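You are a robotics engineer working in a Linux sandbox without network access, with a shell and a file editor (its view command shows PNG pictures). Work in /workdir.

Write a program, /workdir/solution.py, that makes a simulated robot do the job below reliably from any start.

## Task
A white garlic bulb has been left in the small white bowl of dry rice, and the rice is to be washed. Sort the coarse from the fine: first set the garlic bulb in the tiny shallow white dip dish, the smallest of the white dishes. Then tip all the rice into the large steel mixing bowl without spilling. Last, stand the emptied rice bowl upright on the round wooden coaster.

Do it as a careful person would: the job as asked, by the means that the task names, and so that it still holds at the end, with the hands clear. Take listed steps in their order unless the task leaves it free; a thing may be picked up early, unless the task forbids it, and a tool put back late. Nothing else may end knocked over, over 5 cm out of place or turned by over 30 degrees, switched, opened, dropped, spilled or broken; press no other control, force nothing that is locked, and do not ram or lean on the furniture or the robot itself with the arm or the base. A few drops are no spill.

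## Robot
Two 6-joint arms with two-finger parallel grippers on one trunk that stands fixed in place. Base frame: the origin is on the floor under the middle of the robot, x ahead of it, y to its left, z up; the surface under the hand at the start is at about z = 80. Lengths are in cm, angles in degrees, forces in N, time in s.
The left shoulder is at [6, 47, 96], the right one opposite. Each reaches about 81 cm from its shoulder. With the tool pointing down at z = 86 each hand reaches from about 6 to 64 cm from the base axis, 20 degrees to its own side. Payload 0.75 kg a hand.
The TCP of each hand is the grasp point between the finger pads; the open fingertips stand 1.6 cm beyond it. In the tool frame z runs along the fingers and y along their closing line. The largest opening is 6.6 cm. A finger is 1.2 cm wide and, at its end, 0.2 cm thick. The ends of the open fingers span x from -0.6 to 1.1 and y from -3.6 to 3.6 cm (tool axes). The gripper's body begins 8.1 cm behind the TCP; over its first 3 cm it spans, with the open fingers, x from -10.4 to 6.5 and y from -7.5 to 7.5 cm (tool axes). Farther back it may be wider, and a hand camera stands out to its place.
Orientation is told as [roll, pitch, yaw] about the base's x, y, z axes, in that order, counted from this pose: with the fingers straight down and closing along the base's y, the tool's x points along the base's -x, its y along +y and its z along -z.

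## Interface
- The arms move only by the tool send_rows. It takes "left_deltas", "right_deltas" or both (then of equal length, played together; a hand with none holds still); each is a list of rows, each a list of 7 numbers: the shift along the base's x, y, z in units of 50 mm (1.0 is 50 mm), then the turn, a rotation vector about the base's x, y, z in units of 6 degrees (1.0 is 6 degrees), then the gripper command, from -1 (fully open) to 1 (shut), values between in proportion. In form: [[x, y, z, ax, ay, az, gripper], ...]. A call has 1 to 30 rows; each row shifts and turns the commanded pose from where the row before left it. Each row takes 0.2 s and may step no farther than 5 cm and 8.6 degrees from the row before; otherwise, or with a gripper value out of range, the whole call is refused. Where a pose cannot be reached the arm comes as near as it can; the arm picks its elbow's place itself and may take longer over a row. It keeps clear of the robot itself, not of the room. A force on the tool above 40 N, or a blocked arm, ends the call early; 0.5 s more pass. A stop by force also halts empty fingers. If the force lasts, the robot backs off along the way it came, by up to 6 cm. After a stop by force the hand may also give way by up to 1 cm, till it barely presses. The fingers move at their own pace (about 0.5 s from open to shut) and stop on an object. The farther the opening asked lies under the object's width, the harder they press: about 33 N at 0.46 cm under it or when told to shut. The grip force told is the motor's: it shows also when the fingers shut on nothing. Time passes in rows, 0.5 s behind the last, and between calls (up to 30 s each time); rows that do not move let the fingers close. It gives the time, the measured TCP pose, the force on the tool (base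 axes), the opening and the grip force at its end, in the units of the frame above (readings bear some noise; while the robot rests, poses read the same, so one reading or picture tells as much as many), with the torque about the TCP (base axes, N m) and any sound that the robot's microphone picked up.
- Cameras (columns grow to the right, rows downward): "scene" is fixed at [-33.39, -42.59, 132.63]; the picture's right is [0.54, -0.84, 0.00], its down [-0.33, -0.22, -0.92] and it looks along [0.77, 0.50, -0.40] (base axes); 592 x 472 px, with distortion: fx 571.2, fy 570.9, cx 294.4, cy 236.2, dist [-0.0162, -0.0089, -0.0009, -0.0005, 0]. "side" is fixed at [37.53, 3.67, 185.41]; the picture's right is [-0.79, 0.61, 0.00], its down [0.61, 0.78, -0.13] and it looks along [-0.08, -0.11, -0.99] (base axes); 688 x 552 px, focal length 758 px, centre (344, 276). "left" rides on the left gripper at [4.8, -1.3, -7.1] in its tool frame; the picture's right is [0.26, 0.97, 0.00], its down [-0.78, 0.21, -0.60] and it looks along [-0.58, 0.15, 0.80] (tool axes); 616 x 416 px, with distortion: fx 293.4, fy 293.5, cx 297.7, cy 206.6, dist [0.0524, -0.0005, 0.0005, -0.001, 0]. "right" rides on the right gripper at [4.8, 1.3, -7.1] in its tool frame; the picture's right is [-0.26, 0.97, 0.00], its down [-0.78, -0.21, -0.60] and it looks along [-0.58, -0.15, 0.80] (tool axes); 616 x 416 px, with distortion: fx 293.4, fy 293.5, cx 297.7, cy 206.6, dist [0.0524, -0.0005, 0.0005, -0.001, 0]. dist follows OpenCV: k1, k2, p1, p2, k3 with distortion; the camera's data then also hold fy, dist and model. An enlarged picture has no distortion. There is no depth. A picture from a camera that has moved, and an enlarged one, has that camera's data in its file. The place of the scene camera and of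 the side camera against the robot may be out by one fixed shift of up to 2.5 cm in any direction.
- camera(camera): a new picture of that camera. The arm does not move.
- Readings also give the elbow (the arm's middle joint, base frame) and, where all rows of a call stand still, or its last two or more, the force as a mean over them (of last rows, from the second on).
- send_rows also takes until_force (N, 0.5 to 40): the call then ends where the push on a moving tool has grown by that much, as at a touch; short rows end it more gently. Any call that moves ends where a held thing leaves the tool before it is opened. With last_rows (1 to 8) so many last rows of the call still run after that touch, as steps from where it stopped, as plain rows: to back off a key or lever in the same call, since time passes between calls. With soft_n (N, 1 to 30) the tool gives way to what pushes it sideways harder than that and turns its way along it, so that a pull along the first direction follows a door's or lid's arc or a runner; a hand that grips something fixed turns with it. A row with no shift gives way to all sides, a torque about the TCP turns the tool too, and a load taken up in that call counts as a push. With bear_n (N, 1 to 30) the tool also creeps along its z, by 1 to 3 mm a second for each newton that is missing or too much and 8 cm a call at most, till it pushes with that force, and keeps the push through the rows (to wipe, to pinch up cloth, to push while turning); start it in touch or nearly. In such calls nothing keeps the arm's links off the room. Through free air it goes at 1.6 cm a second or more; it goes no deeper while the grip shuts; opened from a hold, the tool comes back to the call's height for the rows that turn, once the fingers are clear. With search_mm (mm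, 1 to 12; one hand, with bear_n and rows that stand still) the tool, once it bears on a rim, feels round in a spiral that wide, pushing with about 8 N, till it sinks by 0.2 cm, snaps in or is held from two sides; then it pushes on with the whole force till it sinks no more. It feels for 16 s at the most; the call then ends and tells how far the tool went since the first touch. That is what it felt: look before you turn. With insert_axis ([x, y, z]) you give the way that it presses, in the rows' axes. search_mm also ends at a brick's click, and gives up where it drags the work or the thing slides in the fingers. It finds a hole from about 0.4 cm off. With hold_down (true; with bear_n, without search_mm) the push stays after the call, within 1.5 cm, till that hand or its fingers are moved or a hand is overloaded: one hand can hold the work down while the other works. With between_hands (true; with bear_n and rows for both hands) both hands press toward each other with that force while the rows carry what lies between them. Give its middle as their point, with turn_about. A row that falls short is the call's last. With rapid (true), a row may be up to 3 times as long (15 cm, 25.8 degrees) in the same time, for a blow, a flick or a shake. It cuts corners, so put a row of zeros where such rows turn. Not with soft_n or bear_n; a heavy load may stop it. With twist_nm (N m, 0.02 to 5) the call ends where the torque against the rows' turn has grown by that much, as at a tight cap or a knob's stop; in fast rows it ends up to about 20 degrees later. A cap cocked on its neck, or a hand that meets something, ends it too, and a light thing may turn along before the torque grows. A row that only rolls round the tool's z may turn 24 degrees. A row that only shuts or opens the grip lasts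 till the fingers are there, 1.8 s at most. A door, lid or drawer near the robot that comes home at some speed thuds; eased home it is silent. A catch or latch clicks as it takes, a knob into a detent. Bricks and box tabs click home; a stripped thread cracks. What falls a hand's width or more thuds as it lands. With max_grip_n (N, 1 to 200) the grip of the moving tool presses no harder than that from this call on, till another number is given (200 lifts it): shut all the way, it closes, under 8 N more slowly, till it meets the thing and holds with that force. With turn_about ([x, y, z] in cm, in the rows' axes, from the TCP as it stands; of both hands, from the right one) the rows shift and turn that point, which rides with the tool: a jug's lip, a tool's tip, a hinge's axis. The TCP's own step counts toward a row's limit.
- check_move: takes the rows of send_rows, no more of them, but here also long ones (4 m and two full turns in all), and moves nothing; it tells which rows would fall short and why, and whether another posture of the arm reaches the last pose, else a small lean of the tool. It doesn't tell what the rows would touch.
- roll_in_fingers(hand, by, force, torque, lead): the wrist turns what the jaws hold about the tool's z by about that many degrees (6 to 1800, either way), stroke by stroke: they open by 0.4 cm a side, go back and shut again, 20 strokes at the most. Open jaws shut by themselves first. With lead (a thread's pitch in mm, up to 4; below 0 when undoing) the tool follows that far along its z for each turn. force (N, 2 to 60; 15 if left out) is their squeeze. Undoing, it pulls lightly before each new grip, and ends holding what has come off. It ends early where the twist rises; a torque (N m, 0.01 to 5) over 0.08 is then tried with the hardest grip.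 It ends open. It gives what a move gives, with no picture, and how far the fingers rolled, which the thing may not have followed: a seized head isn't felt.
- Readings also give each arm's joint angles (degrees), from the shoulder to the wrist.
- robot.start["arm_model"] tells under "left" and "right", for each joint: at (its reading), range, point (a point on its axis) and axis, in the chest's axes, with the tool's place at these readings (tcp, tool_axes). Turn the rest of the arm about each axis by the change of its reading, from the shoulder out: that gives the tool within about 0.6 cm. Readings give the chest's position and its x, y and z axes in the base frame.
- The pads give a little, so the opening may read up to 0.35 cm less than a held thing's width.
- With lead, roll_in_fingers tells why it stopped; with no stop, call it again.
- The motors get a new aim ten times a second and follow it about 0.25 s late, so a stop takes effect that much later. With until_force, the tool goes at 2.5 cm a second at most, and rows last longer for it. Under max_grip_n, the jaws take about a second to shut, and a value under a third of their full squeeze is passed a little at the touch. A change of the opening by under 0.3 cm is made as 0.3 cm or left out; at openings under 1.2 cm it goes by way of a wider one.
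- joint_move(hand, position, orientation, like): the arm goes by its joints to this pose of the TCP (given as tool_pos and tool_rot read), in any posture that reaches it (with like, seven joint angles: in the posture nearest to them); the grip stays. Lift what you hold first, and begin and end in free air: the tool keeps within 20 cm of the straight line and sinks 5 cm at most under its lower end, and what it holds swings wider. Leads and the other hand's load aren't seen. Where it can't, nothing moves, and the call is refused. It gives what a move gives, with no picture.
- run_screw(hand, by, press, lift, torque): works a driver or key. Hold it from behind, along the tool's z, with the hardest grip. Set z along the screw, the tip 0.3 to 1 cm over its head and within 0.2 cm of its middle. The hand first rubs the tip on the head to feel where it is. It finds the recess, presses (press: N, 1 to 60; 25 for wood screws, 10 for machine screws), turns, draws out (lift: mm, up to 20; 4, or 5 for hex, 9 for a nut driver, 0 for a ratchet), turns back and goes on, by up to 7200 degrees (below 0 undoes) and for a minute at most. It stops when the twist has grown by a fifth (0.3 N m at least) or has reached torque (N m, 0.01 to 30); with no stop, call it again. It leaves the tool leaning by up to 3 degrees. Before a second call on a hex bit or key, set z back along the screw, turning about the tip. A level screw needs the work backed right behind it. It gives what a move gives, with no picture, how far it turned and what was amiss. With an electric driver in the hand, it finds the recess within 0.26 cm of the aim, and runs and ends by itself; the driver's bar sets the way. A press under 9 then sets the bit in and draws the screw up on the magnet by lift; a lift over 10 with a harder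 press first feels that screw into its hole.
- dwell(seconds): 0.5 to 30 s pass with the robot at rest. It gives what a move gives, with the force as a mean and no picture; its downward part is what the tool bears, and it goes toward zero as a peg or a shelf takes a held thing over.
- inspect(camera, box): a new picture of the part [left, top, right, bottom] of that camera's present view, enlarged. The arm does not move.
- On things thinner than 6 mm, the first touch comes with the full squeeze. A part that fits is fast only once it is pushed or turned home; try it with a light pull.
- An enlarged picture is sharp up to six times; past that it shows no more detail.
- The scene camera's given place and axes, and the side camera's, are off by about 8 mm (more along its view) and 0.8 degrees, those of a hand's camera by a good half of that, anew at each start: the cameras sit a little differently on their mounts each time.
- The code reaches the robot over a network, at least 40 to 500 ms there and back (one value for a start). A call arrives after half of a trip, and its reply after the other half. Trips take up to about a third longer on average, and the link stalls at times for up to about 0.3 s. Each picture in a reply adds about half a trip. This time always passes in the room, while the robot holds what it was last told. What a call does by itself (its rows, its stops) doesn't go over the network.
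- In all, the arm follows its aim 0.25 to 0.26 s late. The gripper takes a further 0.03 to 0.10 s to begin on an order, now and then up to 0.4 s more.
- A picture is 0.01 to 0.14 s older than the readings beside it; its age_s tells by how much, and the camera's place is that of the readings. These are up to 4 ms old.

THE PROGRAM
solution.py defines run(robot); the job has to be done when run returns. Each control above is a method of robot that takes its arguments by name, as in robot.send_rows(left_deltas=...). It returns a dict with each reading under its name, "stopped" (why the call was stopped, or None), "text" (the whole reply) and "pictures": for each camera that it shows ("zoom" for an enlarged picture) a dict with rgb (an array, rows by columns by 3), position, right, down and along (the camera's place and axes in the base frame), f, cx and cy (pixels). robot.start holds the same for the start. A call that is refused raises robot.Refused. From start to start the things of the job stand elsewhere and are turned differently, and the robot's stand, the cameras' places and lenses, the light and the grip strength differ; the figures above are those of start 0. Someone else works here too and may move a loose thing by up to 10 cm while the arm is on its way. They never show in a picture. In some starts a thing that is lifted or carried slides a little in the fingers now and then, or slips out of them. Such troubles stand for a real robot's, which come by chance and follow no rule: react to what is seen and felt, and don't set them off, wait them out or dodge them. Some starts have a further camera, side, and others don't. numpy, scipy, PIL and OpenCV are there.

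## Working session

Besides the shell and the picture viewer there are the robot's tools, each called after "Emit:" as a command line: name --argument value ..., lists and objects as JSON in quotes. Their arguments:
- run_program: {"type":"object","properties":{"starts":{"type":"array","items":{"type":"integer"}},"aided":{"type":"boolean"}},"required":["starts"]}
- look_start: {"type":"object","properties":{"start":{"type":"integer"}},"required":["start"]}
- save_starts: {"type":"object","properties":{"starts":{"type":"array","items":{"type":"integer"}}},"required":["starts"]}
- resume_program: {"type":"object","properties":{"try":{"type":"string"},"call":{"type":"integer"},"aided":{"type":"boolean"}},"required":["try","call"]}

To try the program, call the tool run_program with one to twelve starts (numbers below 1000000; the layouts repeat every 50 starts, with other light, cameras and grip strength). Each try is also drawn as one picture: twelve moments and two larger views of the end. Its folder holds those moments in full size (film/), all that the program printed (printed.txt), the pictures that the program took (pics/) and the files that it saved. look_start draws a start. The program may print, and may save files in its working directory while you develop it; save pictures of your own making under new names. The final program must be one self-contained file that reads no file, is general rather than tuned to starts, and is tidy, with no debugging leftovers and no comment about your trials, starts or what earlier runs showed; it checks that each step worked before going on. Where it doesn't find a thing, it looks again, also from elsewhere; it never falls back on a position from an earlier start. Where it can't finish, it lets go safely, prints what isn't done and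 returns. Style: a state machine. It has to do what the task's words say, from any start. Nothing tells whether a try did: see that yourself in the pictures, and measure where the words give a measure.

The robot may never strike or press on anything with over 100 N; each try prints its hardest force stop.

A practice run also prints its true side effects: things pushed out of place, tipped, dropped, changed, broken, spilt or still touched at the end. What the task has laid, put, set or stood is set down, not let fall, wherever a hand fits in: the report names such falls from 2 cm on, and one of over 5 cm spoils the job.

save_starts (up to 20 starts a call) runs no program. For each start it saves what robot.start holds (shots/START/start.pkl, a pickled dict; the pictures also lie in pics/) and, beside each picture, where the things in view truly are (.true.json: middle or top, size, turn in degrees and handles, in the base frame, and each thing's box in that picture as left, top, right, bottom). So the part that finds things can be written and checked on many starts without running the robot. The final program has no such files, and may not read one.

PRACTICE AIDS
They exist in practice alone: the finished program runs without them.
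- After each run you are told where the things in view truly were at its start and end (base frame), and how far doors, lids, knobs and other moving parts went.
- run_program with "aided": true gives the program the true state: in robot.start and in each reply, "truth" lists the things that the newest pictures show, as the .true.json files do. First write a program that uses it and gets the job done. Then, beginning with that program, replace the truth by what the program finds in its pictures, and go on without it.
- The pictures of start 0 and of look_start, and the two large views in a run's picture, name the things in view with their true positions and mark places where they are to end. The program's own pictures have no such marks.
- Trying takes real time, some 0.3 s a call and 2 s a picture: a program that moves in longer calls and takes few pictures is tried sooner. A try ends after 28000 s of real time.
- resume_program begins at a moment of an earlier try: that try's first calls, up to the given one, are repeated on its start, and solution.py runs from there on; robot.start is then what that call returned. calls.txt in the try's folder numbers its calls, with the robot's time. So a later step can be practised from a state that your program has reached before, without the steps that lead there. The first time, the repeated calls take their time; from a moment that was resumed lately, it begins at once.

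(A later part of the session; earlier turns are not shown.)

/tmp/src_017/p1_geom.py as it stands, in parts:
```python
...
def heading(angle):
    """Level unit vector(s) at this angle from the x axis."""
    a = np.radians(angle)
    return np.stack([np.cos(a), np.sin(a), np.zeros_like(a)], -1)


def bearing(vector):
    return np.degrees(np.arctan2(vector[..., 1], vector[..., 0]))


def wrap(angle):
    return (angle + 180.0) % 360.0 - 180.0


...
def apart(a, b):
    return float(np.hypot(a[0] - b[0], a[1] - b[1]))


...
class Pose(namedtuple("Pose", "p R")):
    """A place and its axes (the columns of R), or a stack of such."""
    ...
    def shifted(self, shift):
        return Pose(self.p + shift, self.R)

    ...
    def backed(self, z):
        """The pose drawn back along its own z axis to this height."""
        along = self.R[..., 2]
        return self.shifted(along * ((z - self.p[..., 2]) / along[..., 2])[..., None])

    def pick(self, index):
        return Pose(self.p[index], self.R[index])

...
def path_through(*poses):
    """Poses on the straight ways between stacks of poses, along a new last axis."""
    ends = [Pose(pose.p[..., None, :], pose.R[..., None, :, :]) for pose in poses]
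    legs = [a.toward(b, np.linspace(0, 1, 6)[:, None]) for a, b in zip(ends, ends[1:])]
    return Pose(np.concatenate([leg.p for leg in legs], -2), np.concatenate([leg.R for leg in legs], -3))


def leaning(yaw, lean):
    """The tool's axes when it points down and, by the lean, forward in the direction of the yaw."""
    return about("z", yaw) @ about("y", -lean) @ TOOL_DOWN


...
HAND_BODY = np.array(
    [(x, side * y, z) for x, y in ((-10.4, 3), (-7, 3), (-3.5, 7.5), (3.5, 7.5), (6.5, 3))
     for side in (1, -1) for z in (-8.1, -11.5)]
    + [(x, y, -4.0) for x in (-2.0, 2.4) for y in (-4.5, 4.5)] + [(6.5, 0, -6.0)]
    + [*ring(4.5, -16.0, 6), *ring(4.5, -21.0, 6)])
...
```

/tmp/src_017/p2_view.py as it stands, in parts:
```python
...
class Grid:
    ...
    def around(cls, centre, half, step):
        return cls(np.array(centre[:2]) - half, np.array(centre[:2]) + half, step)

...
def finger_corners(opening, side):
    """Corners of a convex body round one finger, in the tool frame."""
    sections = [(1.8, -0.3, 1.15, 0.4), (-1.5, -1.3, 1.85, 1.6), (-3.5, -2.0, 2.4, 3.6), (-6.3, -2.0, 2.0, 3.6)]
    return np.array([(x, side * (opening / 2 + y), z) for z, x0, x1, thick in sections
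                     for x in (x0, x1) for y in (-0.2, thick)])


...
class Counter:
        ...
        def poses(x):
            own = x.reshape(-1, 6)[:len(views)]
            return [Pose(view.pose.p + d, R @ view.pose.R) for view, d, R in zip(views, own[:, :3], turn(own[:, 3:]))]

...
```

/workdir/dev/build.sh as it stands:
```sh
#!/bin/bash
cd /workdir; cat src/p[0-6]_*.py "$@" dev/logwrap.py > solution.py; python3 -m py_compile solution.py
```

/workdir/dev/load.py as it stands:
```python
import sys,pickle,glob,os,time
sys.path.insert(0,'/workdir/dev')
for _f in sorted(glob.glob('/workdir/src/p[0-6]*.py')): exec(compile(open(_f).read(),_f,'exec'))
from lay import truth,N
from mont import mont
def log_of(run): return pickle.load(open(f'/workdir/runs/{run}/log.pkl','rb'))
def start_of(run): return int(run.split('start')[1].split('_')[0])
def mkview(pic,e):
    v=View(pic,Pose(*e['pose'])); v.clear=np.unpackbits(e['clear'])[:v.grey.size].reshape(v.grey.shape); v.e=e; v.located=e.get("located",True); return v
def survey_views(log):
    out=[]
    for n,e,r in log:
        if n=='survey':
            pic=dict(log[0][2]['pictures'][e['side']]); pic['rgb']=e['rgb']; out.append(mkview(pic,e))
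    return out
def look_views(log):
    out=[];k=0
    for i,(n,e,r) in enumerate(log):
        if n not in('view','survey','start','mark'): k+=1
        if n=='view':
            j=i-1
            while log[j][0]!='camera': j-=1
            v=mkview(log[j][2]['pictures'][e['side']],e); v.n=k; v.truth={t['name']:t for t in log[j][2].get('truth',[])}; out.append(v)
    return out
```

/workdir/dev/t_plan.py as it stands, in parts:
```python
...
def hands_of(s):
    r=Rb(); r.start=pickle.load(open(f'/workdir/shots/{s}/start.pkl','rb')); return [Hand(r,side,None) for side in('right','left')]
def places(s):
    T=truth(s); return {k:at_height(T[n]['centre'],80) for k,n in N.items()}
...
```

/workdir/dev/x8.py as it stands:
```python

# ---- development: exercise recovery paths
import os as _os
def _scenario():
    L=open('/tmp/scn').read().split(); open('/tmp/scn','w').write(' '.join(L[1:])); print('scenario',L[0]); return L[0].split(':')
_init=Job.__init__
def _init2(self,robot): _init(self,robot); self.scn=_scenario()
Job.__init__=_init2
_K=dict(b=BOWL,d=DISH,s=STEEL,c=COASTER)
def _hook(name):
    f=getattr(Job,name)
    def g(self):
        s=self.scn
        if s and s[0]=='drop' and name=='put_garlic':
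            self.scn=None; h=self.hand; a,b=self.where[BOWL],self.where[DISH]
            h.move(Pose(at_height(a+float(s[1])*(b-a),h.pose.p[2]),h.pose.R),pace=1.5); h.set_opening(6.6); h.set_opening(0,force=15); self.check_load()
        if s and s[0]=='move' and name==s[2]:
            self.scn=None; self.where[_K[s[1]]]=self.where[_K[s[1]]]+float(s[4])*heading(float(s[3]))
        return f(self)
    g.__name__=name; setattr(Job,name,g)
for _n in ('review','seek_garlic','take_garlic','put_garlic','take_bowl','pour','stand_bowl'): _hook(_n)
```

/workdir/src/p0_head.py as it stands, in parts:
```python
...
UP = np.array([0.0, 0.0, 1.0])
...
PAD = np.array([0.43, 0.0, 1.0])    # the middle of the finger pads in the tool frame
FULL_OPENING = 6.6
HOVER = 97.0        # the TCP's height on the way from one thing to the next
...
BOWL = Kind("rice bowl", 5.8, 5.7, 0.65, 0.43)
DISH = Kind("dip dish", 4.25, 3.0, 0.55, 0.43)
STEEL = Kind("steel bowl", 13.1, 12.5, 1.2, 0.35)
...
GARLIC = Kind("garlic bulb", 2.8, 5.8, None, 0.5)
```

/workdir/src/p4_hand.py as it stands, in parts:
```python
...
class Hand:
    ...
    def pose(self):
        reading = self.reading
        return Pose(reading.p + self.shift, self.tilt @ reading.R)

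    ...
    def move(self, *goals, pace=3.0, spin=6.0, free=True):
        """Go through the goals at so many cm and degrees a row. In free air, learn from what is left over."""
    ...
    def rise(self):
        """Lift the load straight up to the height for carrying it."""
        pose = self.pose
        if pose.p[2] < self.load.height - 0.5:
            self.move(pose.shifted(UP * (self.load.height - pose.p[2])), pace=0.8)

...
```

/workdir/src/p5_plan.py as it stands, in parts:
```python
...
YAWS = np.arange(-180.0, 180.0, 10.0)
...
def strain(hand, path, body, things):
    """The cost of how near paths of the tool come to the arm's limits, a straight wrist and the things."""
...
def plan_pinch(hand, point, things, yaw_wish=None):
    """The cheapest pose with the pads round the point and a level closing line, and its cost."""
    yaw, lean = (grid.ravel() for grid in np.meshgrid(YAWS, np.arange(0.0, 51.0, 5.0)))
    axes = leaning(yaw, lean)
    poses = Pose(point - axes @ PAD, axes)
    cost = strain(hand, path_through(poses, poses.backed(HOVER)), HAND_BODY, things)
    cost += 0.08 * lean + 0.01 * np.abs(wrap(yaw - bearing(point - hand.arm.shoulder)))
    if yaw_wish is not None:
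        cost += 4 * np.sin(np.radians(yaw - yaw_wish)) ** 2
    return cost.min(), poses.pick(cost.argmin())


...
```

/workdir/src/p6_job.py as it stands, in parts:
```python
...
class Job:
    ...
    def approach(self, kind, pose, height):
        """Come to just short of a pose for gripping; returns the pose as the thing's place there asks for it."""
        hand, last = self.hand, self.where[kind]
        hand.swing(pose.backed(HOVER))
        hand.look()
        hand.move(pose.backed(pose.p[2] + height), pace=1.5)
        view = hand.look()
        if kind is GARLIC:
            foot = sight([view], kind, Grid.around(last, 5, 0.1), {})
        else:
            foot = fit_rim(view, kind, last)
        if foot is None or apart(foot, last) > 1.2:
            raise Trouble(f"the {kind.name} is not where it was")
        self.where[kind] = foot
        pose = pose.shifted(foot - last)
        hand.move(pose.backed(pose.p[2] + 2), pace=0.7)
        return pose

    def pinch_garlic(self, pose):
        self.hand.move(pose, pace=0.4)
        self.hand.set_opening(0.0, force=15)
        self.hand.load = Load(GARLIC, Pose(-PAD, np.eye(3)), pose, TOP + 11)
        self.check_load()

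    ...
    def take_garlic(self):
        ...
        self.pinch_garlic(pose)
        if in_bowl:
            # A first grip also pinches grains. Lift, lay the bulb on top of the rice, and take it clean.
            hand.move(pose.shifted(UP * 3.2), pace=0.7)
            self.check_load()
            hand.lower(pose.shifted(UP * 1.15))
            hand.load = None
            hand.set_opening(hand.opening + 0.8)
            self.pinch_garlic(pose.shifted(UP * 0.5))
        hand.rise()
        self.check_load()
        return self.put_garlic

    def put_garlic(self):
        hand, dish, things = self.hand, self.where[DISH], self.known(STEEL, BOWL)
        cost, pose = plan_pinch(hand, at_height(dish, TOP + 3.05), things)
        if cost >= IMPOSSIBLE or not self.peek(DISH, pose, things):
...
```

```bash
cd /workdir; python3 - <<'E'
import re
def sub(f,a,b):
    s=open(f).read(); assert s.count(a)==1,(f,a,s.count(a)); open(f,'w').write(s.replace(a,b))
sub('src/p5_plan.py','''    cost = strain(hand, path_through(poses, poses.backed(HOVER)), HAND_BODY, things)
    cost += 0.08 * lean''','''    body = np.concatenate([HAND_BODY, finger_corners(FULL_OPENING, 1), finger_corners(FULL_OPENING, -1)])
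    cost = strain(hand, path_through(poses, poses.backed(HOVER)), body, things)
    cost += 0.08 * lean''')
sub('src/p6_job.py','Grid.around(last, 5, 0.1), {})','Grid.around(last, 5, 0.1), {}, last)')
sub('src/p6_job.py','''            self.pinch_garlic(pose.shifted(UP * 0.5))
        hand.rise()
''','''            self.pinch_garlic(pose.shifted(UP * 0.5))
        else:
            # A bulb that has rolled under a rim is drawn out before it is lifted.
            outward = [max(kind.radius + GARLIC.radius + 0.5 - apart(garlic, foot), 0) * heading(bearing(garlic - foot))
                       for kind, foot in things.items()]
            hand.move(pose.shifted(UP * 1.5 + sum(outward)), pace=0.5)
        hand.rise()
''')
E
cd dev; cat lay.py | head -30; cat t_lv.py
```

```text
import json,glob,numpy as np
def truth(s):
    T={}
    for f in glob.glob(f'/workdir/shots/{s}/pics/*.true.json'):
        for t in json.load(open(f))['things']: T[t['name']]=t
    return T
N=dict(bowl='small rice bowl',dish='dip dish',steel='steel mixing bowl',coaster='round wooden coaster',garlic='garlic bulb')
if __name__=='__main__':
  for s in range(50):
    T=truth(s); R=np.array([6,-47]);L=np.array([6,47])
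    print(s,*[f"{k[0]}({T[n]['centre'][0]:.0f},{T[n]['centre'][1]:.0f}) R{np.hypot(*(T[n]['centre'][:2]-R)):.0f}/L{np.hypot(*(T[n]['centre'][:2]-L)):.0f}" if n in T else k+'?' for k,n in N.items() if k!='garlic'],T[N['garlic']]['foot_top_z'],T[N['garlic']]['yaw'])
from t_plan import *
from multiprocessing import Pool
def one(s):
    H=hands_of(s); P=places(s); things={STEEL:P['steel'],DISH:P['dish'],GARLIC:P['dish']}
    c,h,G,pose=plan_grip(H,P['bowl'],P['steel'],P['coaster']+UP*1.4,things); st=raised(h,pose,P['bowl'])
    cl,pc,W,pour=min(((c+(r:=plan_level(h,G,st,p.pick(0)))[0],c,r[1],p) for c,p in plan_pours(h,G,P['steel'])),key=lambda x:x[0])
    path=path_through(st,W,pour.pick(0)); low=path.carry(laden_body(G))[...,2].min()
    return f"{s:2d} {h.side[0]} lean{np.degrees(np.arcsin(G.R[1,2])):.0f} c{c:.1f} pour{pc:.1f} level{cl-pc:.1f} off{apart((W@G.inverse()).p,P['steel']):.0f} turn{st.distance(W)[1]:.0f},{W.distance(pour.pick(0))[1]:.0f} slack{h.slack(path).min():.1f} low{low:.1f}"
with Pool(2) as p: R=p.map(one,range(50))
for a,b in zip(R[:25],R[25:]): print(a.ljust(78),b)
```

```bash
cd /workdir/dev; cat t_plan.py | head -20; cat > t_pp.py <<'E'
from t_plan import *
import __main__ as M
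def pinch_old(hand, point, things, yaw_wish=None):
    yaw, lean = (grid.ravel() for grid in np.meshgrid(YAWS, np.arange(0.0, 51.0, 5.0)))
    axes = leaning(yaw, lean)
    poses = Pose(point - axes @ PAD, axes)
    cost = strain(hand, path_through(poses, poses.backed(HOVER)), HAND_BODY, things)
    cost += 0.08 * lean + 0.01 * np.abs(wrap(yaw - bearing(point - hand.arm.shoulder)))
    return cost.min(), poses.pick(cost.argmin())
def yl(p): return f"y{bearing(-p.R[:,0]):.0f}/l{np.degrees(np.arccos(-p.R[2,2])):.0f}"
out=[]
for s in range(50):
    H=hands_of(s); P=places(s); row=f"{s:2d} d{apart(P['bowl'],P['dish']):.0f}"
    for f in (pinch_old,plan_pinch):
        r=[]
        for h in H:
            a=f(h,P['bowl']+UP*3.05,{STEEL:P['steel'],DISH:P['dish']}); b=f(h,P['dish']+UP*3.05,{STEEL:P['steel'],BOWL:P['bowl']})
            r.append((a[0]+b[0],h.side[0],a,b))
        c,sd,a,b=min(r,key=lambda x:x[0]); row+=f" | {sd} {a[0]:.1f} {yl(a[1])} {b[0]:.1f} {yl(b[1])}"
    out.append(row)
for a,b in zip(out[:25],out[25:]): print(a.ljust(78),b)
# garlic against the bowl
for s in (0,2,7,14,27,39):
    H=hands_of(s); P=places(s); row=f"{s}"
    for a in range(0,360,30):
        g=P['bowl']+7.5*heading(a); th={STEEL:P['steel'],DISH:P['dish'],BOWL:P['bowl']}
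        if apart(g,P['dish'])<6: row+=' [dish]'; continue
        c,p=min((plan_pinch(h,g+UP*1.9,th) for h in H),key=lambda x:x[0]); row+=f" [{a}: {c:.0f} {yl(p)}]"
    print(row)
E
python3 t_pp.py
```

```text
from load import *
class Rb: pass
def hands_of(s):
    r=Rb(); r.start=pickle.load(open(f'/workdir/shots/{s}/start.pkl','rb')); return [Hand(r,side,None) for side in('right','left')]
def places(s):
    T=truth(s); return {k:at_height(T[n]['centre'],80) for k,n in N.items()}
if __name__=='__main__':
  for s in map(int,sys.argv[1:]):
    H=hands_of(s); P=places(s); t=time.time()
    things={STEEL:P['steel'],DISH:P['dish'],GARLIC:P['dish']}
    c,h,G,pose=plan_grip(H,P['bowl'],P['steel'],P['coaster']+UP*1.4,things)
    pc,pour=plan_pours(h,G,P['steel'])[0]
    bowls=pour@G.inverse(); up=bowls.R[5][:,2]; lam=bearing(-bowls.R[5].T@UP); lip=bowls.carry([5.8*heading(lam)+5.7*UP])[:,0]
    lean=np.degrees(np.arcsin(G.R[1,2]))
    c1,_=plan_stand(h,G,P['bowl'],pour.pick(0),things); c2,p2=plan_stand(h,G,P['coaster']+UP*1.4,pour.pick(0),things)
    g=[]
    for hh in H[:1]:
        a,pa=plan_pinch(hh,P['bowl']+UP*3.1,{STEEL:P['steel']}); b,pb=plan_pinch(hh,P['dish']+UP*2.65,{STEEL:P['steel'],BOWL:P['bowl']})
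        g.append(f"garlic {a:.1f} l{np.degrees(np.arccos(-pa.R[2,2])):.0f} {b:.1f} l{np.degrees(np.arccos(-pb.R[2,2])):.0f} y{bearing(-pb.R[:,0]):.0f}")
    print(s,h.side[0],f"c{c:.1f} lean{lean:.0f} pour{pc:.1f} way{bearing(up):.0f} lam{lam%360:.0f} off{apart(lip[5],P['steel']):.1f} z{lip[-3][2]:.0f},{lip[-1][2]:.0f} sl{h.slack(pour).min():.1f} take{c1:.1f} az{bearing(pose.p-P['bowl']):.0f} leave{c2:.1f} az{bearing(p2.p-P['coaster']):.0f}",*g,f'{time.time()-t:.1f}s')
 0 d18 | r 0.0 y30/l0 0.4 y30/l0 | r 0.0 y30/l0 0.4 y30/l0                     25 d21 | r 0.0 y30/l0 1.5 y70/l15 | r 0.0 y30/l0 1.5 y70/l15
 1 d16 | r 0.0 y40/l0 0.3 y30/l0 | r 0.0 y40/l0 0.3 y30/l0                     26 d15 | r 0.0 y40/l0 0.6 y50/l5 | r 0.0 y40/l0 0.6 y60/l5
 2 d15 | r 0.0 y40/l0 0.1 y50/l0 | r 0.0 y40/l0 0.1 y60/l0                     27 d16 | r 0.0 y30/l0 0.4 y30/l0 | r 0.0 y30/l0 0.4 y30/l0
 3 d17 | r 0.0 y30/l0 1.4 y60/l15 | r 0.0 y30/l0 1.4 y60/l15                   28 d15 | r 0.0 y30/l0 1.6 y50/l20 | r 0.0 y30/l0 1.7 y80/l15
 4 d21 | r 0.0 y30/l0 0.1 y40/l0 | r 0.0 y30/l0 0.1 y40/l0                     29 d25 | r 0.0 y40/l0 1.4 y60/l15 | r 0.0 y40/l0 1.4 y60/l15
 5 d14 | r 0.0 y40/l0 1.0 y40/l10 | r 0.0 y40/l0 1.4 y-0/l5                    30 d18 | r 0.0 y30/l0 1.2 y-10/l0 | r 0.0 y30/l0 1.2 y-10/l0
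 6 d18 | r 0.0 y40/l0 0.1 y60/l0 | r 0.0 y40/l0 0.1 y60/l0                     31 d15 | r 0.0 y30/l0 0.0 y50/l0 | r 0.0 y30/l0 0.0 y50/l0
 7 d18 | r 0.0 y30/l0 0.8 y20/l5 | r 0.0 y30/l0 0.8 y20/l5                     32 d17 | r 0.0 y40/l0 0.0 y60/l0 | r 0.0 y40/l0 0.0 y60/l0
 8 d17 | r 0.0 y40/l0 0.7 y-10/l0 | r 0.0 y40/l0 0.7 y-10/l0                   33 d19 | r 0.0 y30/l0 0.7 y-10/l0 | r 0.0 y30/l0 0.7 y-10/l0
 9 d16 | r 0.0 y40/l0 0.9 y50/l10 | r 0.0 y40/l0 0.9 y50/l10                   34 d22 | r 0.0 y40/l0 1.4 y60/l15 | r 0.0 y40/l0 1.4 y60/l15
10 d21 | r 0.0 y30/l0 1.3 y60/l15 | r 0.0 y30/l0 1.3 y60/l15                   35 d18 | r 0.0 y40/l0 0.0 y60/l0 | r 0.0 y40/l0 0.0 y60/l0
11 d17 | r 0.0 y40/l0 1.3 y60/l15 | r 0.0 y40/l0 1.3 y60/l15                   36 d19 | r 0.0 y30/l0 1.4 y60/l15 | r 0.0 y30/l0 1.4 y60/l15
12 d17 | r 0.0 y40/l0 0.0 y60/l0 | r 0.0 y40/l0 0.0 y60/l0                     37 d16 | r 0.0 y30/l0 0.2 y30/l0 | r 0.0 y30/l0 0.2 y30/l0
13 d16 | r 0.0 y40/l0 0.1 y50/l0 | r 0.0 y40/l0 0.1 y50/l0                     38 d14 | r 0.0 y30/l0 0.0 y50/l0 | r 0.0 y30/l0 0.3 y20/l0
14 d17 | r 0.0 y40/l0 0.1 y60/l0 | r 0.0 y40/l0 0.1 y60/l0                     39 d17 | r 0.0 y40/l0 0.0 y60/l0 | r 0.0 y40/l0 0.0 y60/l0
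15 d19 | r 0.0 y40/l0 1.3 y60/l15 | r 0.0 y40/l0 1.3 y60/l15                   40 d19 | r 0.0 y40/l0 0.6 y20/l0 | r 0.0 y40/l0 0.6 y20/l0
16 d21 | r 0.0 y30/l0 1.3 y-70/l0 | r 0.0 y30/l0 1.3 y-70/l0                   41 d18 | r 0.0 y40/l0 0.1 y50/l0 | r 0.0 y40/l0 0.1 y50/l0
17 d19 | r 0.0 y40/l0 1.5 y70/l15 | r 0.0 y40/l0 1.5 y70/l15                   42 d18 | r 0.0 y40/l0 1.7 y90/l15 | r 0.0 y40/l0 1.7 y90/l15
18 d18 | r 0.0 y40/l0 0.9 y-10/l0 | r 0.0 y40/l0 0.9 y-10/l0                   43 d21 | r 0.0 y30/l0 0.4 y20/l0 | r 0.0 y30/l0 0.4 y20/l0
19 d18 | r 0.0 y40/l0 1.2 y20/l10 | r 0.0 y40/l0 1.2 y20/l10                   44 d20 | r 0.0 y40/l0 1.0 y10/l5 | r 0.0 y40/l0 1.0 y10/l5
20 d15 | r 0.0 y30/l0 2.0 y80/l20 | r 0.0 y30/l0 2.0 y80/l20                   45 d21 | l 3.1 y-50/l35 0.5 y-100/l0 | l 3.1 y-50/l35 0.5 y-100/l0
21 d17 | r 0.0 y30/l0 0.0 y50/l0 | r 0.0 y30/l0 0.0 y50/l0                     46 d17 | r 0.0 y50/l0 1.3 y60/l15 | r 0.0 y50/l0 1.3 y60/l15
22 d20 | r 0.0 y40/l0 0.8 y-20/l0 | r 0.0 y40/l0 0.8 y-20/l0                   47 d20 | r 0.0 y30/l0 1.3 y60/l15 | r 0.0 y30/l0 1.3 y60/l15
23 d19 | r 0.0 y40/l0 0.0 y60/l0 | r 0.0 y40/l0 0.0 y60/l0                     48 d16 | r 0.0 y40/l0 0.3 y30/l0 | r 0.0 y40/l0 0.3 y30/l0
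24 d17 | r 0.0 y40/l0 0.8 y-10/l0 | r 0.0 y40/l0 0.8 y-10/l0                   49 d18 | r 0.0 y30/l0 0.0 y50/l0 | r 0.0 y30/l0 0.0 y50/l0
0 [0: 3 y-0/l0] [30: 3 y30/l0] [60: 3 y60/l0] [90: 4 y90/l0] [120: 4 y-60/l20] [150: 3 y-30/l20] [180: 3 y-0/l20] [210: 3 y30/l15] [240: 3 y60/l20] [270: 3 y90/l20] [300: 4 y120/l20] [330: 4 y-30/l0]
2 [0: 4 y-0/l0] [30: 3 y30/l0] [60: 3 y60/l0] [90: 5 y90/l0] [120: 4 y-60/l5] [150: 5 y-30/l0] [180: 3 y-0/l20] [210: 3 y30/l20] [240: 3 y60/l20] [270: 3 y90/l20] [300: 4 y120/l20] [330: 4 y-30/l0]
7 [0: 5 y-0/l5] [30: 5 y30/l5] [60: 5 y60/l5] [90: 4 y90/l0] [120: 4 y-60/l15] [150: 3 y-30/l20] [180: 3 y-0/l20] [210: 3 y30/l20] [240: 3 y60/l20] [270: 3 y90/l20] [300: 4 y120/l20] [330: 4 y-30/l0]
14 [0: 4 y-0/l0] [30: 3 y30/l0] [60: 3 y60/l0] [90: 4 y90/l0] [120: 4 y-60/l20] [150: 3 y-30/l20] [180: 3 y-0/l20] [210: 3 y30/l20] [240: 3 y60/l20] [270: 3 y90/l20] [300: 4 y120/l20] [330: 4 y-30/l0]
27 [0: 5 y-0/l5] [30: 5 y30/l5] [60: 5 y60/l5] [90: 5 y90/l0] [120: 4 y-60/l10] [150: 5 y-30/l0] [180: 3 y-0/l20] [210: 3 y30/l20] [240: 3 y60/l20] [270: 3 y90/l20] [300: 4 y120/l20] [330: 4 y-30/l0]
39 [0: 4 y-0/l0] [30: 4 y30/l5] [60: 5 y60/l5] [90: 4 y90/l0] [120: 4 y120/l0] [150: 4 y-30/l20] [180: 3 y-0/l20] [210: 3 y30/l20] [240: 3 y60/l20] [270: 3 y90/l20] [300: 4 y120/l20] [330: 4 y-30/l0]
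```

```bash
cd /workdir; echo "drop:0.38 drop:0.7 drop:0.4 drop:0.42 drop:0.36 drop:0.45 drop:0.4 drop:0.65" > /tmp/scn; dev/build.sh dev/x8.py; awk 'length>120' src/*.py | head
```

```text
(no output)
```

Emit:
run_program --starts '[50,52,55,56,57,58,59,45]' --aided true

```text
start 50: the program ran to its end; ended at 247 s after 118 calls; force stops 0; side effects: none; picture: runs/022_start50/film.png
truly, at the start (base frame, cm): garlic bulb middle [40.0, -27.0, 83.3], turned -90.0 degrees; dip dish middle [29.6, -12.3, 81.5], turned -157.0 degrees; small rice bowl middle [40.0, -27.0, 82.8], turned -90.0 degrees; steel mixing bowl middle [38.0, 11.0, 86.2], turned -90.0 degrees; round wooden coaster middle [47.0, -15.0, 80.7], turned -90.0 degrees; scrap of leek skin middle [24.0, 57.3, 80.1], turned -85.0 degrees; bamboo chopping board middle [40.4, 59.5, 80.9], turned -90.0 degrees; leek middle [51.1, 53.6, 82.9], turned -90.0 degrees
truly, at the end (base frame, cm): garlic bulb middle [29.1, -12.5, 82.7], turned 137.0 degrees; dip dish middle [29.7, -12.4, 81.5], turned -157.0 degrees; small rice bowl middle [46.7, -14.8, 84.2], turned -83.0 degrees; steel mixing bowl middle [38.0, 11.0, 86.2], turned -90.0 degrees; round wooden coaster middle [47.0, -15.0, 80.7], turned -90.0 degrees; bamboo chopping board middle [40.4, 59.5, 80.9], turned -90.0 degrees; leek middle [51.1, 53.6, 82.9], turned -90.0 degrees; induction plate heat dial middle [56.4, -41.0, 83.7], turned to 210.0 degrees (shut 210.0, open 0.0); dial middle [55.0, -66.0, 84.8], turned to 0.0 degrees (shut 0.0, open 355.0); ginger root middle [53.5, -58.0, 81.1], turned -10.0 degrees; glass wok lid middle [34.8, 78.0, 83.9], turned -90.0 degrees
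truly, parts that move: induction plate heat dial turns from 210 (shut) to 0 (open) degrees: 210 at the start, 210 to 210 on the way, 210 at the end; kitchen scale tare button slides from 0 (shut) to 2 (open) mm: -0 at the start, -0 to -0 on the way, -0 at the end; top drawer slides from 0 (shut) to 475 (open) mm: 0 at the start, 0 to 0 on the way, 0 at the end; second drawer slides from 0 (shut) to 475 (open) mm: 0 at the start, 0 to 0 on the way, 0 at the end; dial turns from 0 (shut) to 355 (open) degrees: 0 at the start, 0 to 0 on the way, 0 at the end
scenario drop:0.38
put_garlic: the garlic bulb is not in the hand
Done.

start 52: the program ran to its end; ended at 254 s after 117 calls; force stops 0; side effects: none; picture: runs/022_start52/film.png
truly, at the start (base frame, cm): garlic bulb middle [40.0, -22.0, 83.3], turned -90.0 degrees; dip dish middle [31.9, -9.3, 81.5], turned -169.0 degrees; small rice bowl middle [40.0, -22.0, 82.8], turned -90.0 degrees; steel mixing bowl middle [33.7, 17.0, 86.2], turned 174.0 degrees; round wooden coaster middle [47.0, -10.0, 80.7], turned -90.0 degrees; scrap of leek skin middle [24.0, 62.3, 80.1], turned -85.0 degrees; leek middle [51.1, 58.6, 82.9], turned -90.0 degrees; bamboo chopping board middle [40.4, 64.5, 80.9], turned -90.0 degrees
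truly, at the end (base frame, cm): garlic bulb middle [31.0, -9.6, 83.4], turned -154.0 degrees; dip dish middle [31.6, -8.8, 81.5], turned -171.0 degrees; small rice bowl middle [46.6, -9.9, 84.2], turned -78.0 degrees; steel mixing bowl middle [33.7, 17.0, 86.2], turned 174.0 degrees; round wooden coaster middle [47.0, -10.0, 80.7], turned -90.0 degrees; bamboo chopping board middle [40.4, 64.5, 80.9], turned -90.0 degrees; leek middle [51.1, 58.6, 82.9], turned -90.0 degrees; dial middle [55.0, -61.0, 84.8], turned to 0.0 degrees (shut 0.0, open 355.0); ginger root middle [53.5, -53.0, 81.1], turned -10.0 degrees; pepper mill's head middle [65.0, -65.0, 94.7], turned to 0.0 degrees (shut 0.0, open 360.0)
truly, parts that move: induction plate heat dial turns from 210 (shut) to 0 (open) degrees: 210 at the start, 210 to 210 on the way, 210 at the end; dial turns from 0 (shut) to 355 (open) degrees: 0 at the start, 0 to 0 on the way, 0 at the end; pepper mill's head turns from 0 (shut) to 360 (open) degrees: 0 at the start, 0 to 0 on the way, 0 at the end; kitchen scale tare button slides from 0 (shut) to 2 (open) mm: -0 at the start, -0 to -0 on the way, -0 at the end; top drawer slides from 0 (shut) to 475 (open) mm: 0 at the start, 0 to 0 on the way, 0 at the end; left pan cupboard door turns from 0 (shut) to 108 (open) degrees: 0 at the start, 0 to 0 on the way, 0 at the end; second drawer slides from 0 (shut) to 475 (open) mm: 0 at the start, 0 to 0 on the way, 0 at the end
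scenario drop:0.45
put_garlic: the garlic bulb is not in the hand
Done.

start 55: the program ran to its end; ended at 278 s after 128 calls; force stops 0; side effects: none; picture: runs/022_start55/film.png
truly, at the start (base frame, cm): garlic bulb middle [40.0, -17.0, 83.3], turned -90.0 degrees; dip dish middle [35.4, -4.3, 81.5], turned -94.0 degrees; small rice bowl middle [40.0, -17.0, 82.8], turned -90.0 degrees; steel mixing bowl middle [34.1, 18.2, 86.2], turned 176.0 degrees; round wooden coaster middle [47.0, -5.0, 80.7], turned -90.0 degrees; leek middle [51.1, 63.6, 82.9], turned -90.0 degrees; scrap of leek skin middle [24.0, 67.3, 80.1], turned -85.0 degrees; bamboo chopping board middle [40.4, 69.5, 80.9], turned -90.0 degrees
truly, at the end (base frame, cm): garlic bulb middle [35.0, -5.5, 83.1], turned -98.0 degrees; dip dish middle [35.4, -4.3, 81.5], turned -94.0 degrees; small rice bowl middle [40.0, -17.3, 82.8], turned -91.0 degrees; steel mixing bowl middle [34.1, 18.2, 86.2], turned 176.0 degrees; round wooden coaster middle [46.1, -5.4, 80.7], turned -91.0 degrees; dial middle [55.0, -56.0, 84.8], turned to 0.0 degrees (shut 0.0, open 355.0); leek middle [51.1, 63.6, 82.9], turned -90.0 degrees; pepper mill's head middle [65.0, -60.0, 94.7], turned to 0.0 degrees (shut 0.0, open 360.0); bamboo chopping board middle [40.4, 69.5, 80.9], turned -90.0 degrees; ginger root middle [53.5, -48.0, 81.1], turned -10.0 degrees; kitchen timer middle [55.0, -56.0, 81.7], turned -100.0 degrees
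truly, parts that move: induction plate heat dial turns from 210 (shut) to 0 (open) degrees: 210 at the start, 210 to 210 on the way, 210 at the end; dial turns from 0 (shut) to 355 (open) degrees: 0 at the start, 0 to 0 on the way, 0 at the end; pepper mill's head turns from 0 (shut) to 360 (open) degrees: 0 at the start, 0 to 0 on the way, 0 at the end; kitchen scale tare button slides from 0 (shut) to 2 (open) mm: -0 at the start, -0 to -0 on the way, -0 at the end; top drawer slides from 0 (shut) to 475 (open) mm: 0 at the start, 0 to 0 on the way, 0 at the end
scenario drop:0.4
put_garlic: the garlic bulb is not in the hand
Giving up: seek_garlic keeps failing
Not done: set the garlic in the dip dish; tip the rice into the steel bowl; stand the rice bowl on the coaster

start 56: the program ran to its end; ended at 338 s after 145 calls; force stops 0; side effects: none; picture: runs/022_start56/film.png
truly, at the start (base frame, cm): garlic bulb middle [45.0, -17.0, 83.3], turned -90.0 degrees; dip dish middle [32.4, -4.8, 81.5], turned 163.0 degrees; small rice bowl middle [45.0, -17.0, 82.8], turned -90.0 degrees; steel mixing bowl middle [41.4, 25.3, 86.2], turned 90.0 degrees; round wooden coaster middle [48.1, -1.9, 80.7], turned 175.0 degrees; scrap of leek skin middle [29.0, 67.3, 80.1], turned -85.0 degrees; leek middle [56.1, 63.6, 82.9], turned -90.0 degrees; bamboo chopping board middle [45.4, 69.5, 80.9], turned -90.0 degrees
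truly, at the end (base frame, cm): garlic bulb middle [32.6, -3.7, 82.9], turned 136.0 degrees; dip dish middle [32.4, -4.6, 81.5], turned 163.0 degrees; small rice bowl middle [47.9, -1.9, 84.2], turned -48.0 degrees; steel mixing bowl middle [41.4, 25.3, 86.2], turned 90.0 degrees; round wooden coaster middle [48.1, -1.9, 80.7], turned 175.0 degrees; bamboo chopping board middle [45.4, 69.5, 80.9], turned -90.0 degrees; leek middle [56.1, 63.6, 82.9], turned -90.0 degrees; dial middle [60.0, -56.0, 84.8], turned to 0.0 degrees (shut 0.0, open 355.0)
truly, parts that move: induction plate heat dial turns from 210 (shut) to 0 (open) degrees: 210 at the start, 210 to 210 on the way, 210 at the end; dial turns from 0 (shut) to 355 (open) degrees: 0 at the start, 0 to 0 on the way, 0 at the end; kitchen scale tare button slides from 0 (shut) to 2 (open) mm: -0 at the start, -0 to -0 on the way, -0 at the end; top drawer slides from 0 (shut) to 475 (open) mm: 0 at the start, 0 to 0 on the way, 0 at the end; left pan cupboard door turns from 0 (shut) to 108 (open) degrees: 0 at the start, 0 to 0 on the way, 0 at the end; second drawer slides from 0 (shut) to 475 (open) mm: 0 at the start, 0 to 0 on the way, 0 at the end
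scenario drop:0.42
put_garlic: the garlic bulb is not in the hand
take_bowl: the left arm fell short: stopped in row 6 (left hand): the held thing left the tool; the commanded pose is now the measured one
Done.

start 57: the program ran to its end; ended at 278 s after 121 calls; force stops 0; side effects: none; picture: runs/022_start57/film.png
truly, at the start (base frame, cm): garlic bulb middle [45.0, -22.0, 83.3], turned -90.0 degrees; dip dish middle [36.3, -6.1, 81.5], turned 18.0 degrees; small rice bowl middle [45.0, -22.0, 82.8], turned -90.0 degrees; steel mixing bowl middle [43.0, 16.0, 86.2], turned -90.0 degrees; round wooden coaster middle [52.0, -10.0, 80.7], turned -90.0 degrees; scrap of leek skin middle [29.0, 62.3, 80.1], turned -85.0 degrees; bamboo chopping board middle [45.4, 64.5, 80.9], turned -90.0 degrees; leek middle [56.1, 58.6, 82.9], turned -90.0 degrees
truly, at the end (base frame, cm): garlic bulb middle [36.9, -5.8, 82.7], turned -43.0 degrees; dip dish middle [36.3, -6.1, 81.5], turned 18.0 degrees; small rice bowl middle [51.6, -9.8, 84.2], turned -78.0 degrees; steel mixing bowl middle [43.0, 16.0, 86.2], turned -90.0 degrees; round wooden coaster middle [52.0, -10.0, 80.7], turned -90.0 degrees; bamboo chopping board middle [45.4, 64.5, 80.9], turned -90.0 degrees; leek middle [56.1, 58.6, 82.9], turned -90.0 degrees
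truly, parts that move: induction plate heat dial turns from 210 (shut) to 0 (open) degrees: 210 at the start, 210 to 210 on the way, 210 at the end; kitchen scale tare button slides from 0 (shut) to 2 (open) mm: -0 at the start, -0 to -0 on the way, -0 at the end; top drawer slides from 0 (shut) to 475 (open) mm: 0 at the start, 0 to 0 on the way, 0 at the end; left pan cupboard door turns from 0 (shut) to 108 (open) degrees: 0 at the start, 0 to 0 on the way, 0 at the end; second drawer slides from 0 (shut) to 475 (open) mm: 0 at the start, 0 to 0 on the way, 0 at the end
scenario drop:0.36
put_garlic: the garlic bulb is not in the hand
Done.

start 58: the program ran to its end; ended at 310 s after 141 calls; force stops 0; side effects: none; picture: runs/022_start58/film.png
truly, at the start (base frame, cm): garlic bulb middle [40.0, -22.0, 83.3], turned -90.0 degrees; dip dish middle [33.5, -6.5, 81.5], turned -123.0 degrees; small rice bowl middle [40.0, -22.0, 82.8], turned -90.0 degrees; steel mixing bowl middle [38.0, 16.0, 86.2], turned -90.0 degrees; round wooden coaster middle [47.0, -10.0, 80.7], turned -90.0 degrees; scrap of leek skin middle [24.0, 62.3, 80.1], turned -85.0 degrees; leek middle [51.1, 58.6, 82.9], turned -90.0 degrees; bamboo chopping board middle [40.4, 64.5, 80.9], turned -90.0 degrees
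truly, at the end (base frame, cm): garlic bulb middle [33.8, -6.3, 82.5], turned -59.0 degrees; dip dish middle [33.4, -6.5, 81.5], turned -123.0 degrees; small rice bowl middle [47.2, -10.0, 84.2], turned -94.0 degrees; steel mixing bowl middle [38.0, 16.0, 86.2], turned -90.0 degrees; round wooden coaster middle [47.1, -10.0, 80.7], turned -90.0 degrees; bamboo chopping board middle [40.4, 64.5, 80.9], turned -90.0 degrees; leek middle [51.1, 58.6, 82.9], turned -90.0 degrees; dial middle [55.0, -61.0, 84.8], turned to 0.0 degrees (shut 0.0, open 355.0); ginger root middle [53.5, -53.0, 81.1], turned -10.0 degrees; pepper mill's head middle [65.0, -65.0, 94.7], turned to 0.0 degrees (shut 0.0, open 360.0); kitchen timer middle [55.0, -61.0, 81.7], turned -100.0 degrees
truly, parts that move: induction plate heat dial turns from 210 (shut) to 0 (open) degrees: 210 at the start, 210 to 210 on the way, 210 at the end; pepper mill's head turns from 0 (shut) to 360 (open) degrees: 0 at the start, 0 to 0 on the way, 0 at the end; kitchen scale tare button slides from 0 (shut) to 2 (open) mm: -0 at the start, -0 to -0 on the way, -0 at the end; top drawer slides from 0 (shut) to 475 (open) mm: 0 at the start, 0 to 0 on the way, 0 at the end; left pan cupboard door turns from 0 (shut) to 108 (open) degrees: 0 at the start, 0 to 0 on the way, 0 at the end; second drawer slides from 0 (shut) to 475 (open) mm: 0 at the start, 0 to 0 on the way, 0 at the end; dial turns from 0 (shut) to 355 (open) degrees: 0 at the start, 0 to 0 on the way, 0 at the end
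scenario drop:0.4
put_garlic: the garlic bulb is not in the hand
take_bowl: the right arm fell short: stopped in row 4 (right hand): the held thing left the tool; the commanded pose is now the measured one
Done.

start 59: the program ran to its end; ended at 264 s after 117 calls; force stops 0; side effects: none; picture: runs/022_start59/film.png
truly, at the start (base frame, cm): garlic bulb middle [45.0, -17.0, 83.3], turned -90.0 degrees; dip dish middle [36.4, -3.0, 81.5], turned -144.0 degrees; small rice bowl middle [45.0, -17.0, 82.8], turned -90.0 degrees; steel mixing bowl middle [43.0, 21.0, 86.2], turned -90.0 degrees; round wooden coaster middle [52.0, -5.0, 80.7], turned -90.0 degrees
truly, at the end (base frame, cm): garlic bulb middle [36.8, -2.5, 83.4], turned -133.0 degrees; dip dish middle [36.4, -2.9, 81.5], turned -145.0 degrees; small rice bowl middle [51.5, -4.8, 84.2], turned -82.0 degrees; steel mixing bowl middle [43.0, 21.0, 86.2], turned -90.0 degrees; round wooden coaster middle [52.0, -5.0, 80.7], turned -90.0 degrees; bamboo chopping board middle [45.4, 69.5, 80.9], turned -90.0 degrees; leek middle [56.1, 63.6, 82.9], turned -90.0 degrees; dial middle [60.0, -56.0, 84.8], turned to 0.0 degrees (shut 0.0, open 355.0)
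truly, parts that move: induction plate heat dial turns from 210 (shut) to 0 (open) degrees: 210 at the start, 210 to 210 on the way, 210 at the end; top drawer slides from 0 (shut) to 475 (open) mm: 0 at the start, 0 to 0 on the way, 0 at the end; kitchen scale tare button slides from 0 (shut) to 2 (open) mm: -0 at the start, -0 to -0 on the way, -0 at the end; left pan cupboard door turns from 0 (shut) to 108 (open) degrees: 0 at the start, 0 to 0 on the way, 0 at the end; second drawer slides from 0 (shut) to 475 (open) mm: 0 at the start, 0 to 0 on the way, 0 at the end; dial turns from 0 (shut) to 355 (open) degrees: 0 at the start, 0 to 0 on the way, 0 at the end
scenario drop:0.65
put_garlic: the garlic bulb is not in the hand
Done.

start 45: the program ran to its end; ended at 336 s after 144 calls; force stops 0; side effects: none; picture: runs/022_start45/film.png
truly, at the start (base frame, cm): garlic bulb middle [45.0, -7.0, 83.3], turned -90.0 degrees; dip dish middle [35.0, 11.4, 81.5], turned -84.0 degrees; small rice bowl middle [45.0, -7.0, 82.8], turned -90.0 degrees; steel mixing bowl middle [39.8, 32.3, 86.2], turned 91.0 degrees; round wooden coaster middle [52.0, 5.0, 80.7], turned -90.0 degrees; dial middle [60.0, -46.0, 84.8], turned to 0.0 degrees (shut 0.0, open 355.0)
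truly, at the end (base frame, cm): garlic bulb middle [35.6, 11.3, 82.5], turned 146.0 degrees; dip dish middle [35.0, 11.4, 81.5], turned -84.0 degrees; small rice bowl middle [52.4, 4.2, 84.2], turned -74.0 degrees; steel mixing bowl middle [39.8, 32.3, 86.2], turned 91.0 degrees; round wooden coaster middle [52.0, 5.0, 80.7], turned -90.0 degrees
truly, parts that move: dial turns from 0 (shut) to 355 (open) degrees: 0 at the start, 0 to 0 on the way, 0 at the end; induction plate heat dial turns from 210 (shut) to 0 (open) degrees: 210 at the start, 210 to 210 on the way, 210 at the end; top drawer slides from 0 (shut) to 475 (open) mm: 0 at the start, 0 to 0 on the way, 0 at the end; kitchen scale tare button slides from 0 (shut) to 2 (open) mm: -0 at the start, -0 to -0 on the way, -0 at the end; left pan cupboard door turns from 0 (shut) to 108 (open) degrees: 0 at the start, 0 to 0 on the way, 0 at the end; second drawer slides from 0 (shut) to 475 (open) mm: 0 at the start, 0 to 0 on the way, 0 at the end
scenario drop:0.7
put_garlic: the garlic bulb is not in the hand
recover: the right arm fell short: out of reach
review: the right arm fell short: out of reach
Done.
```

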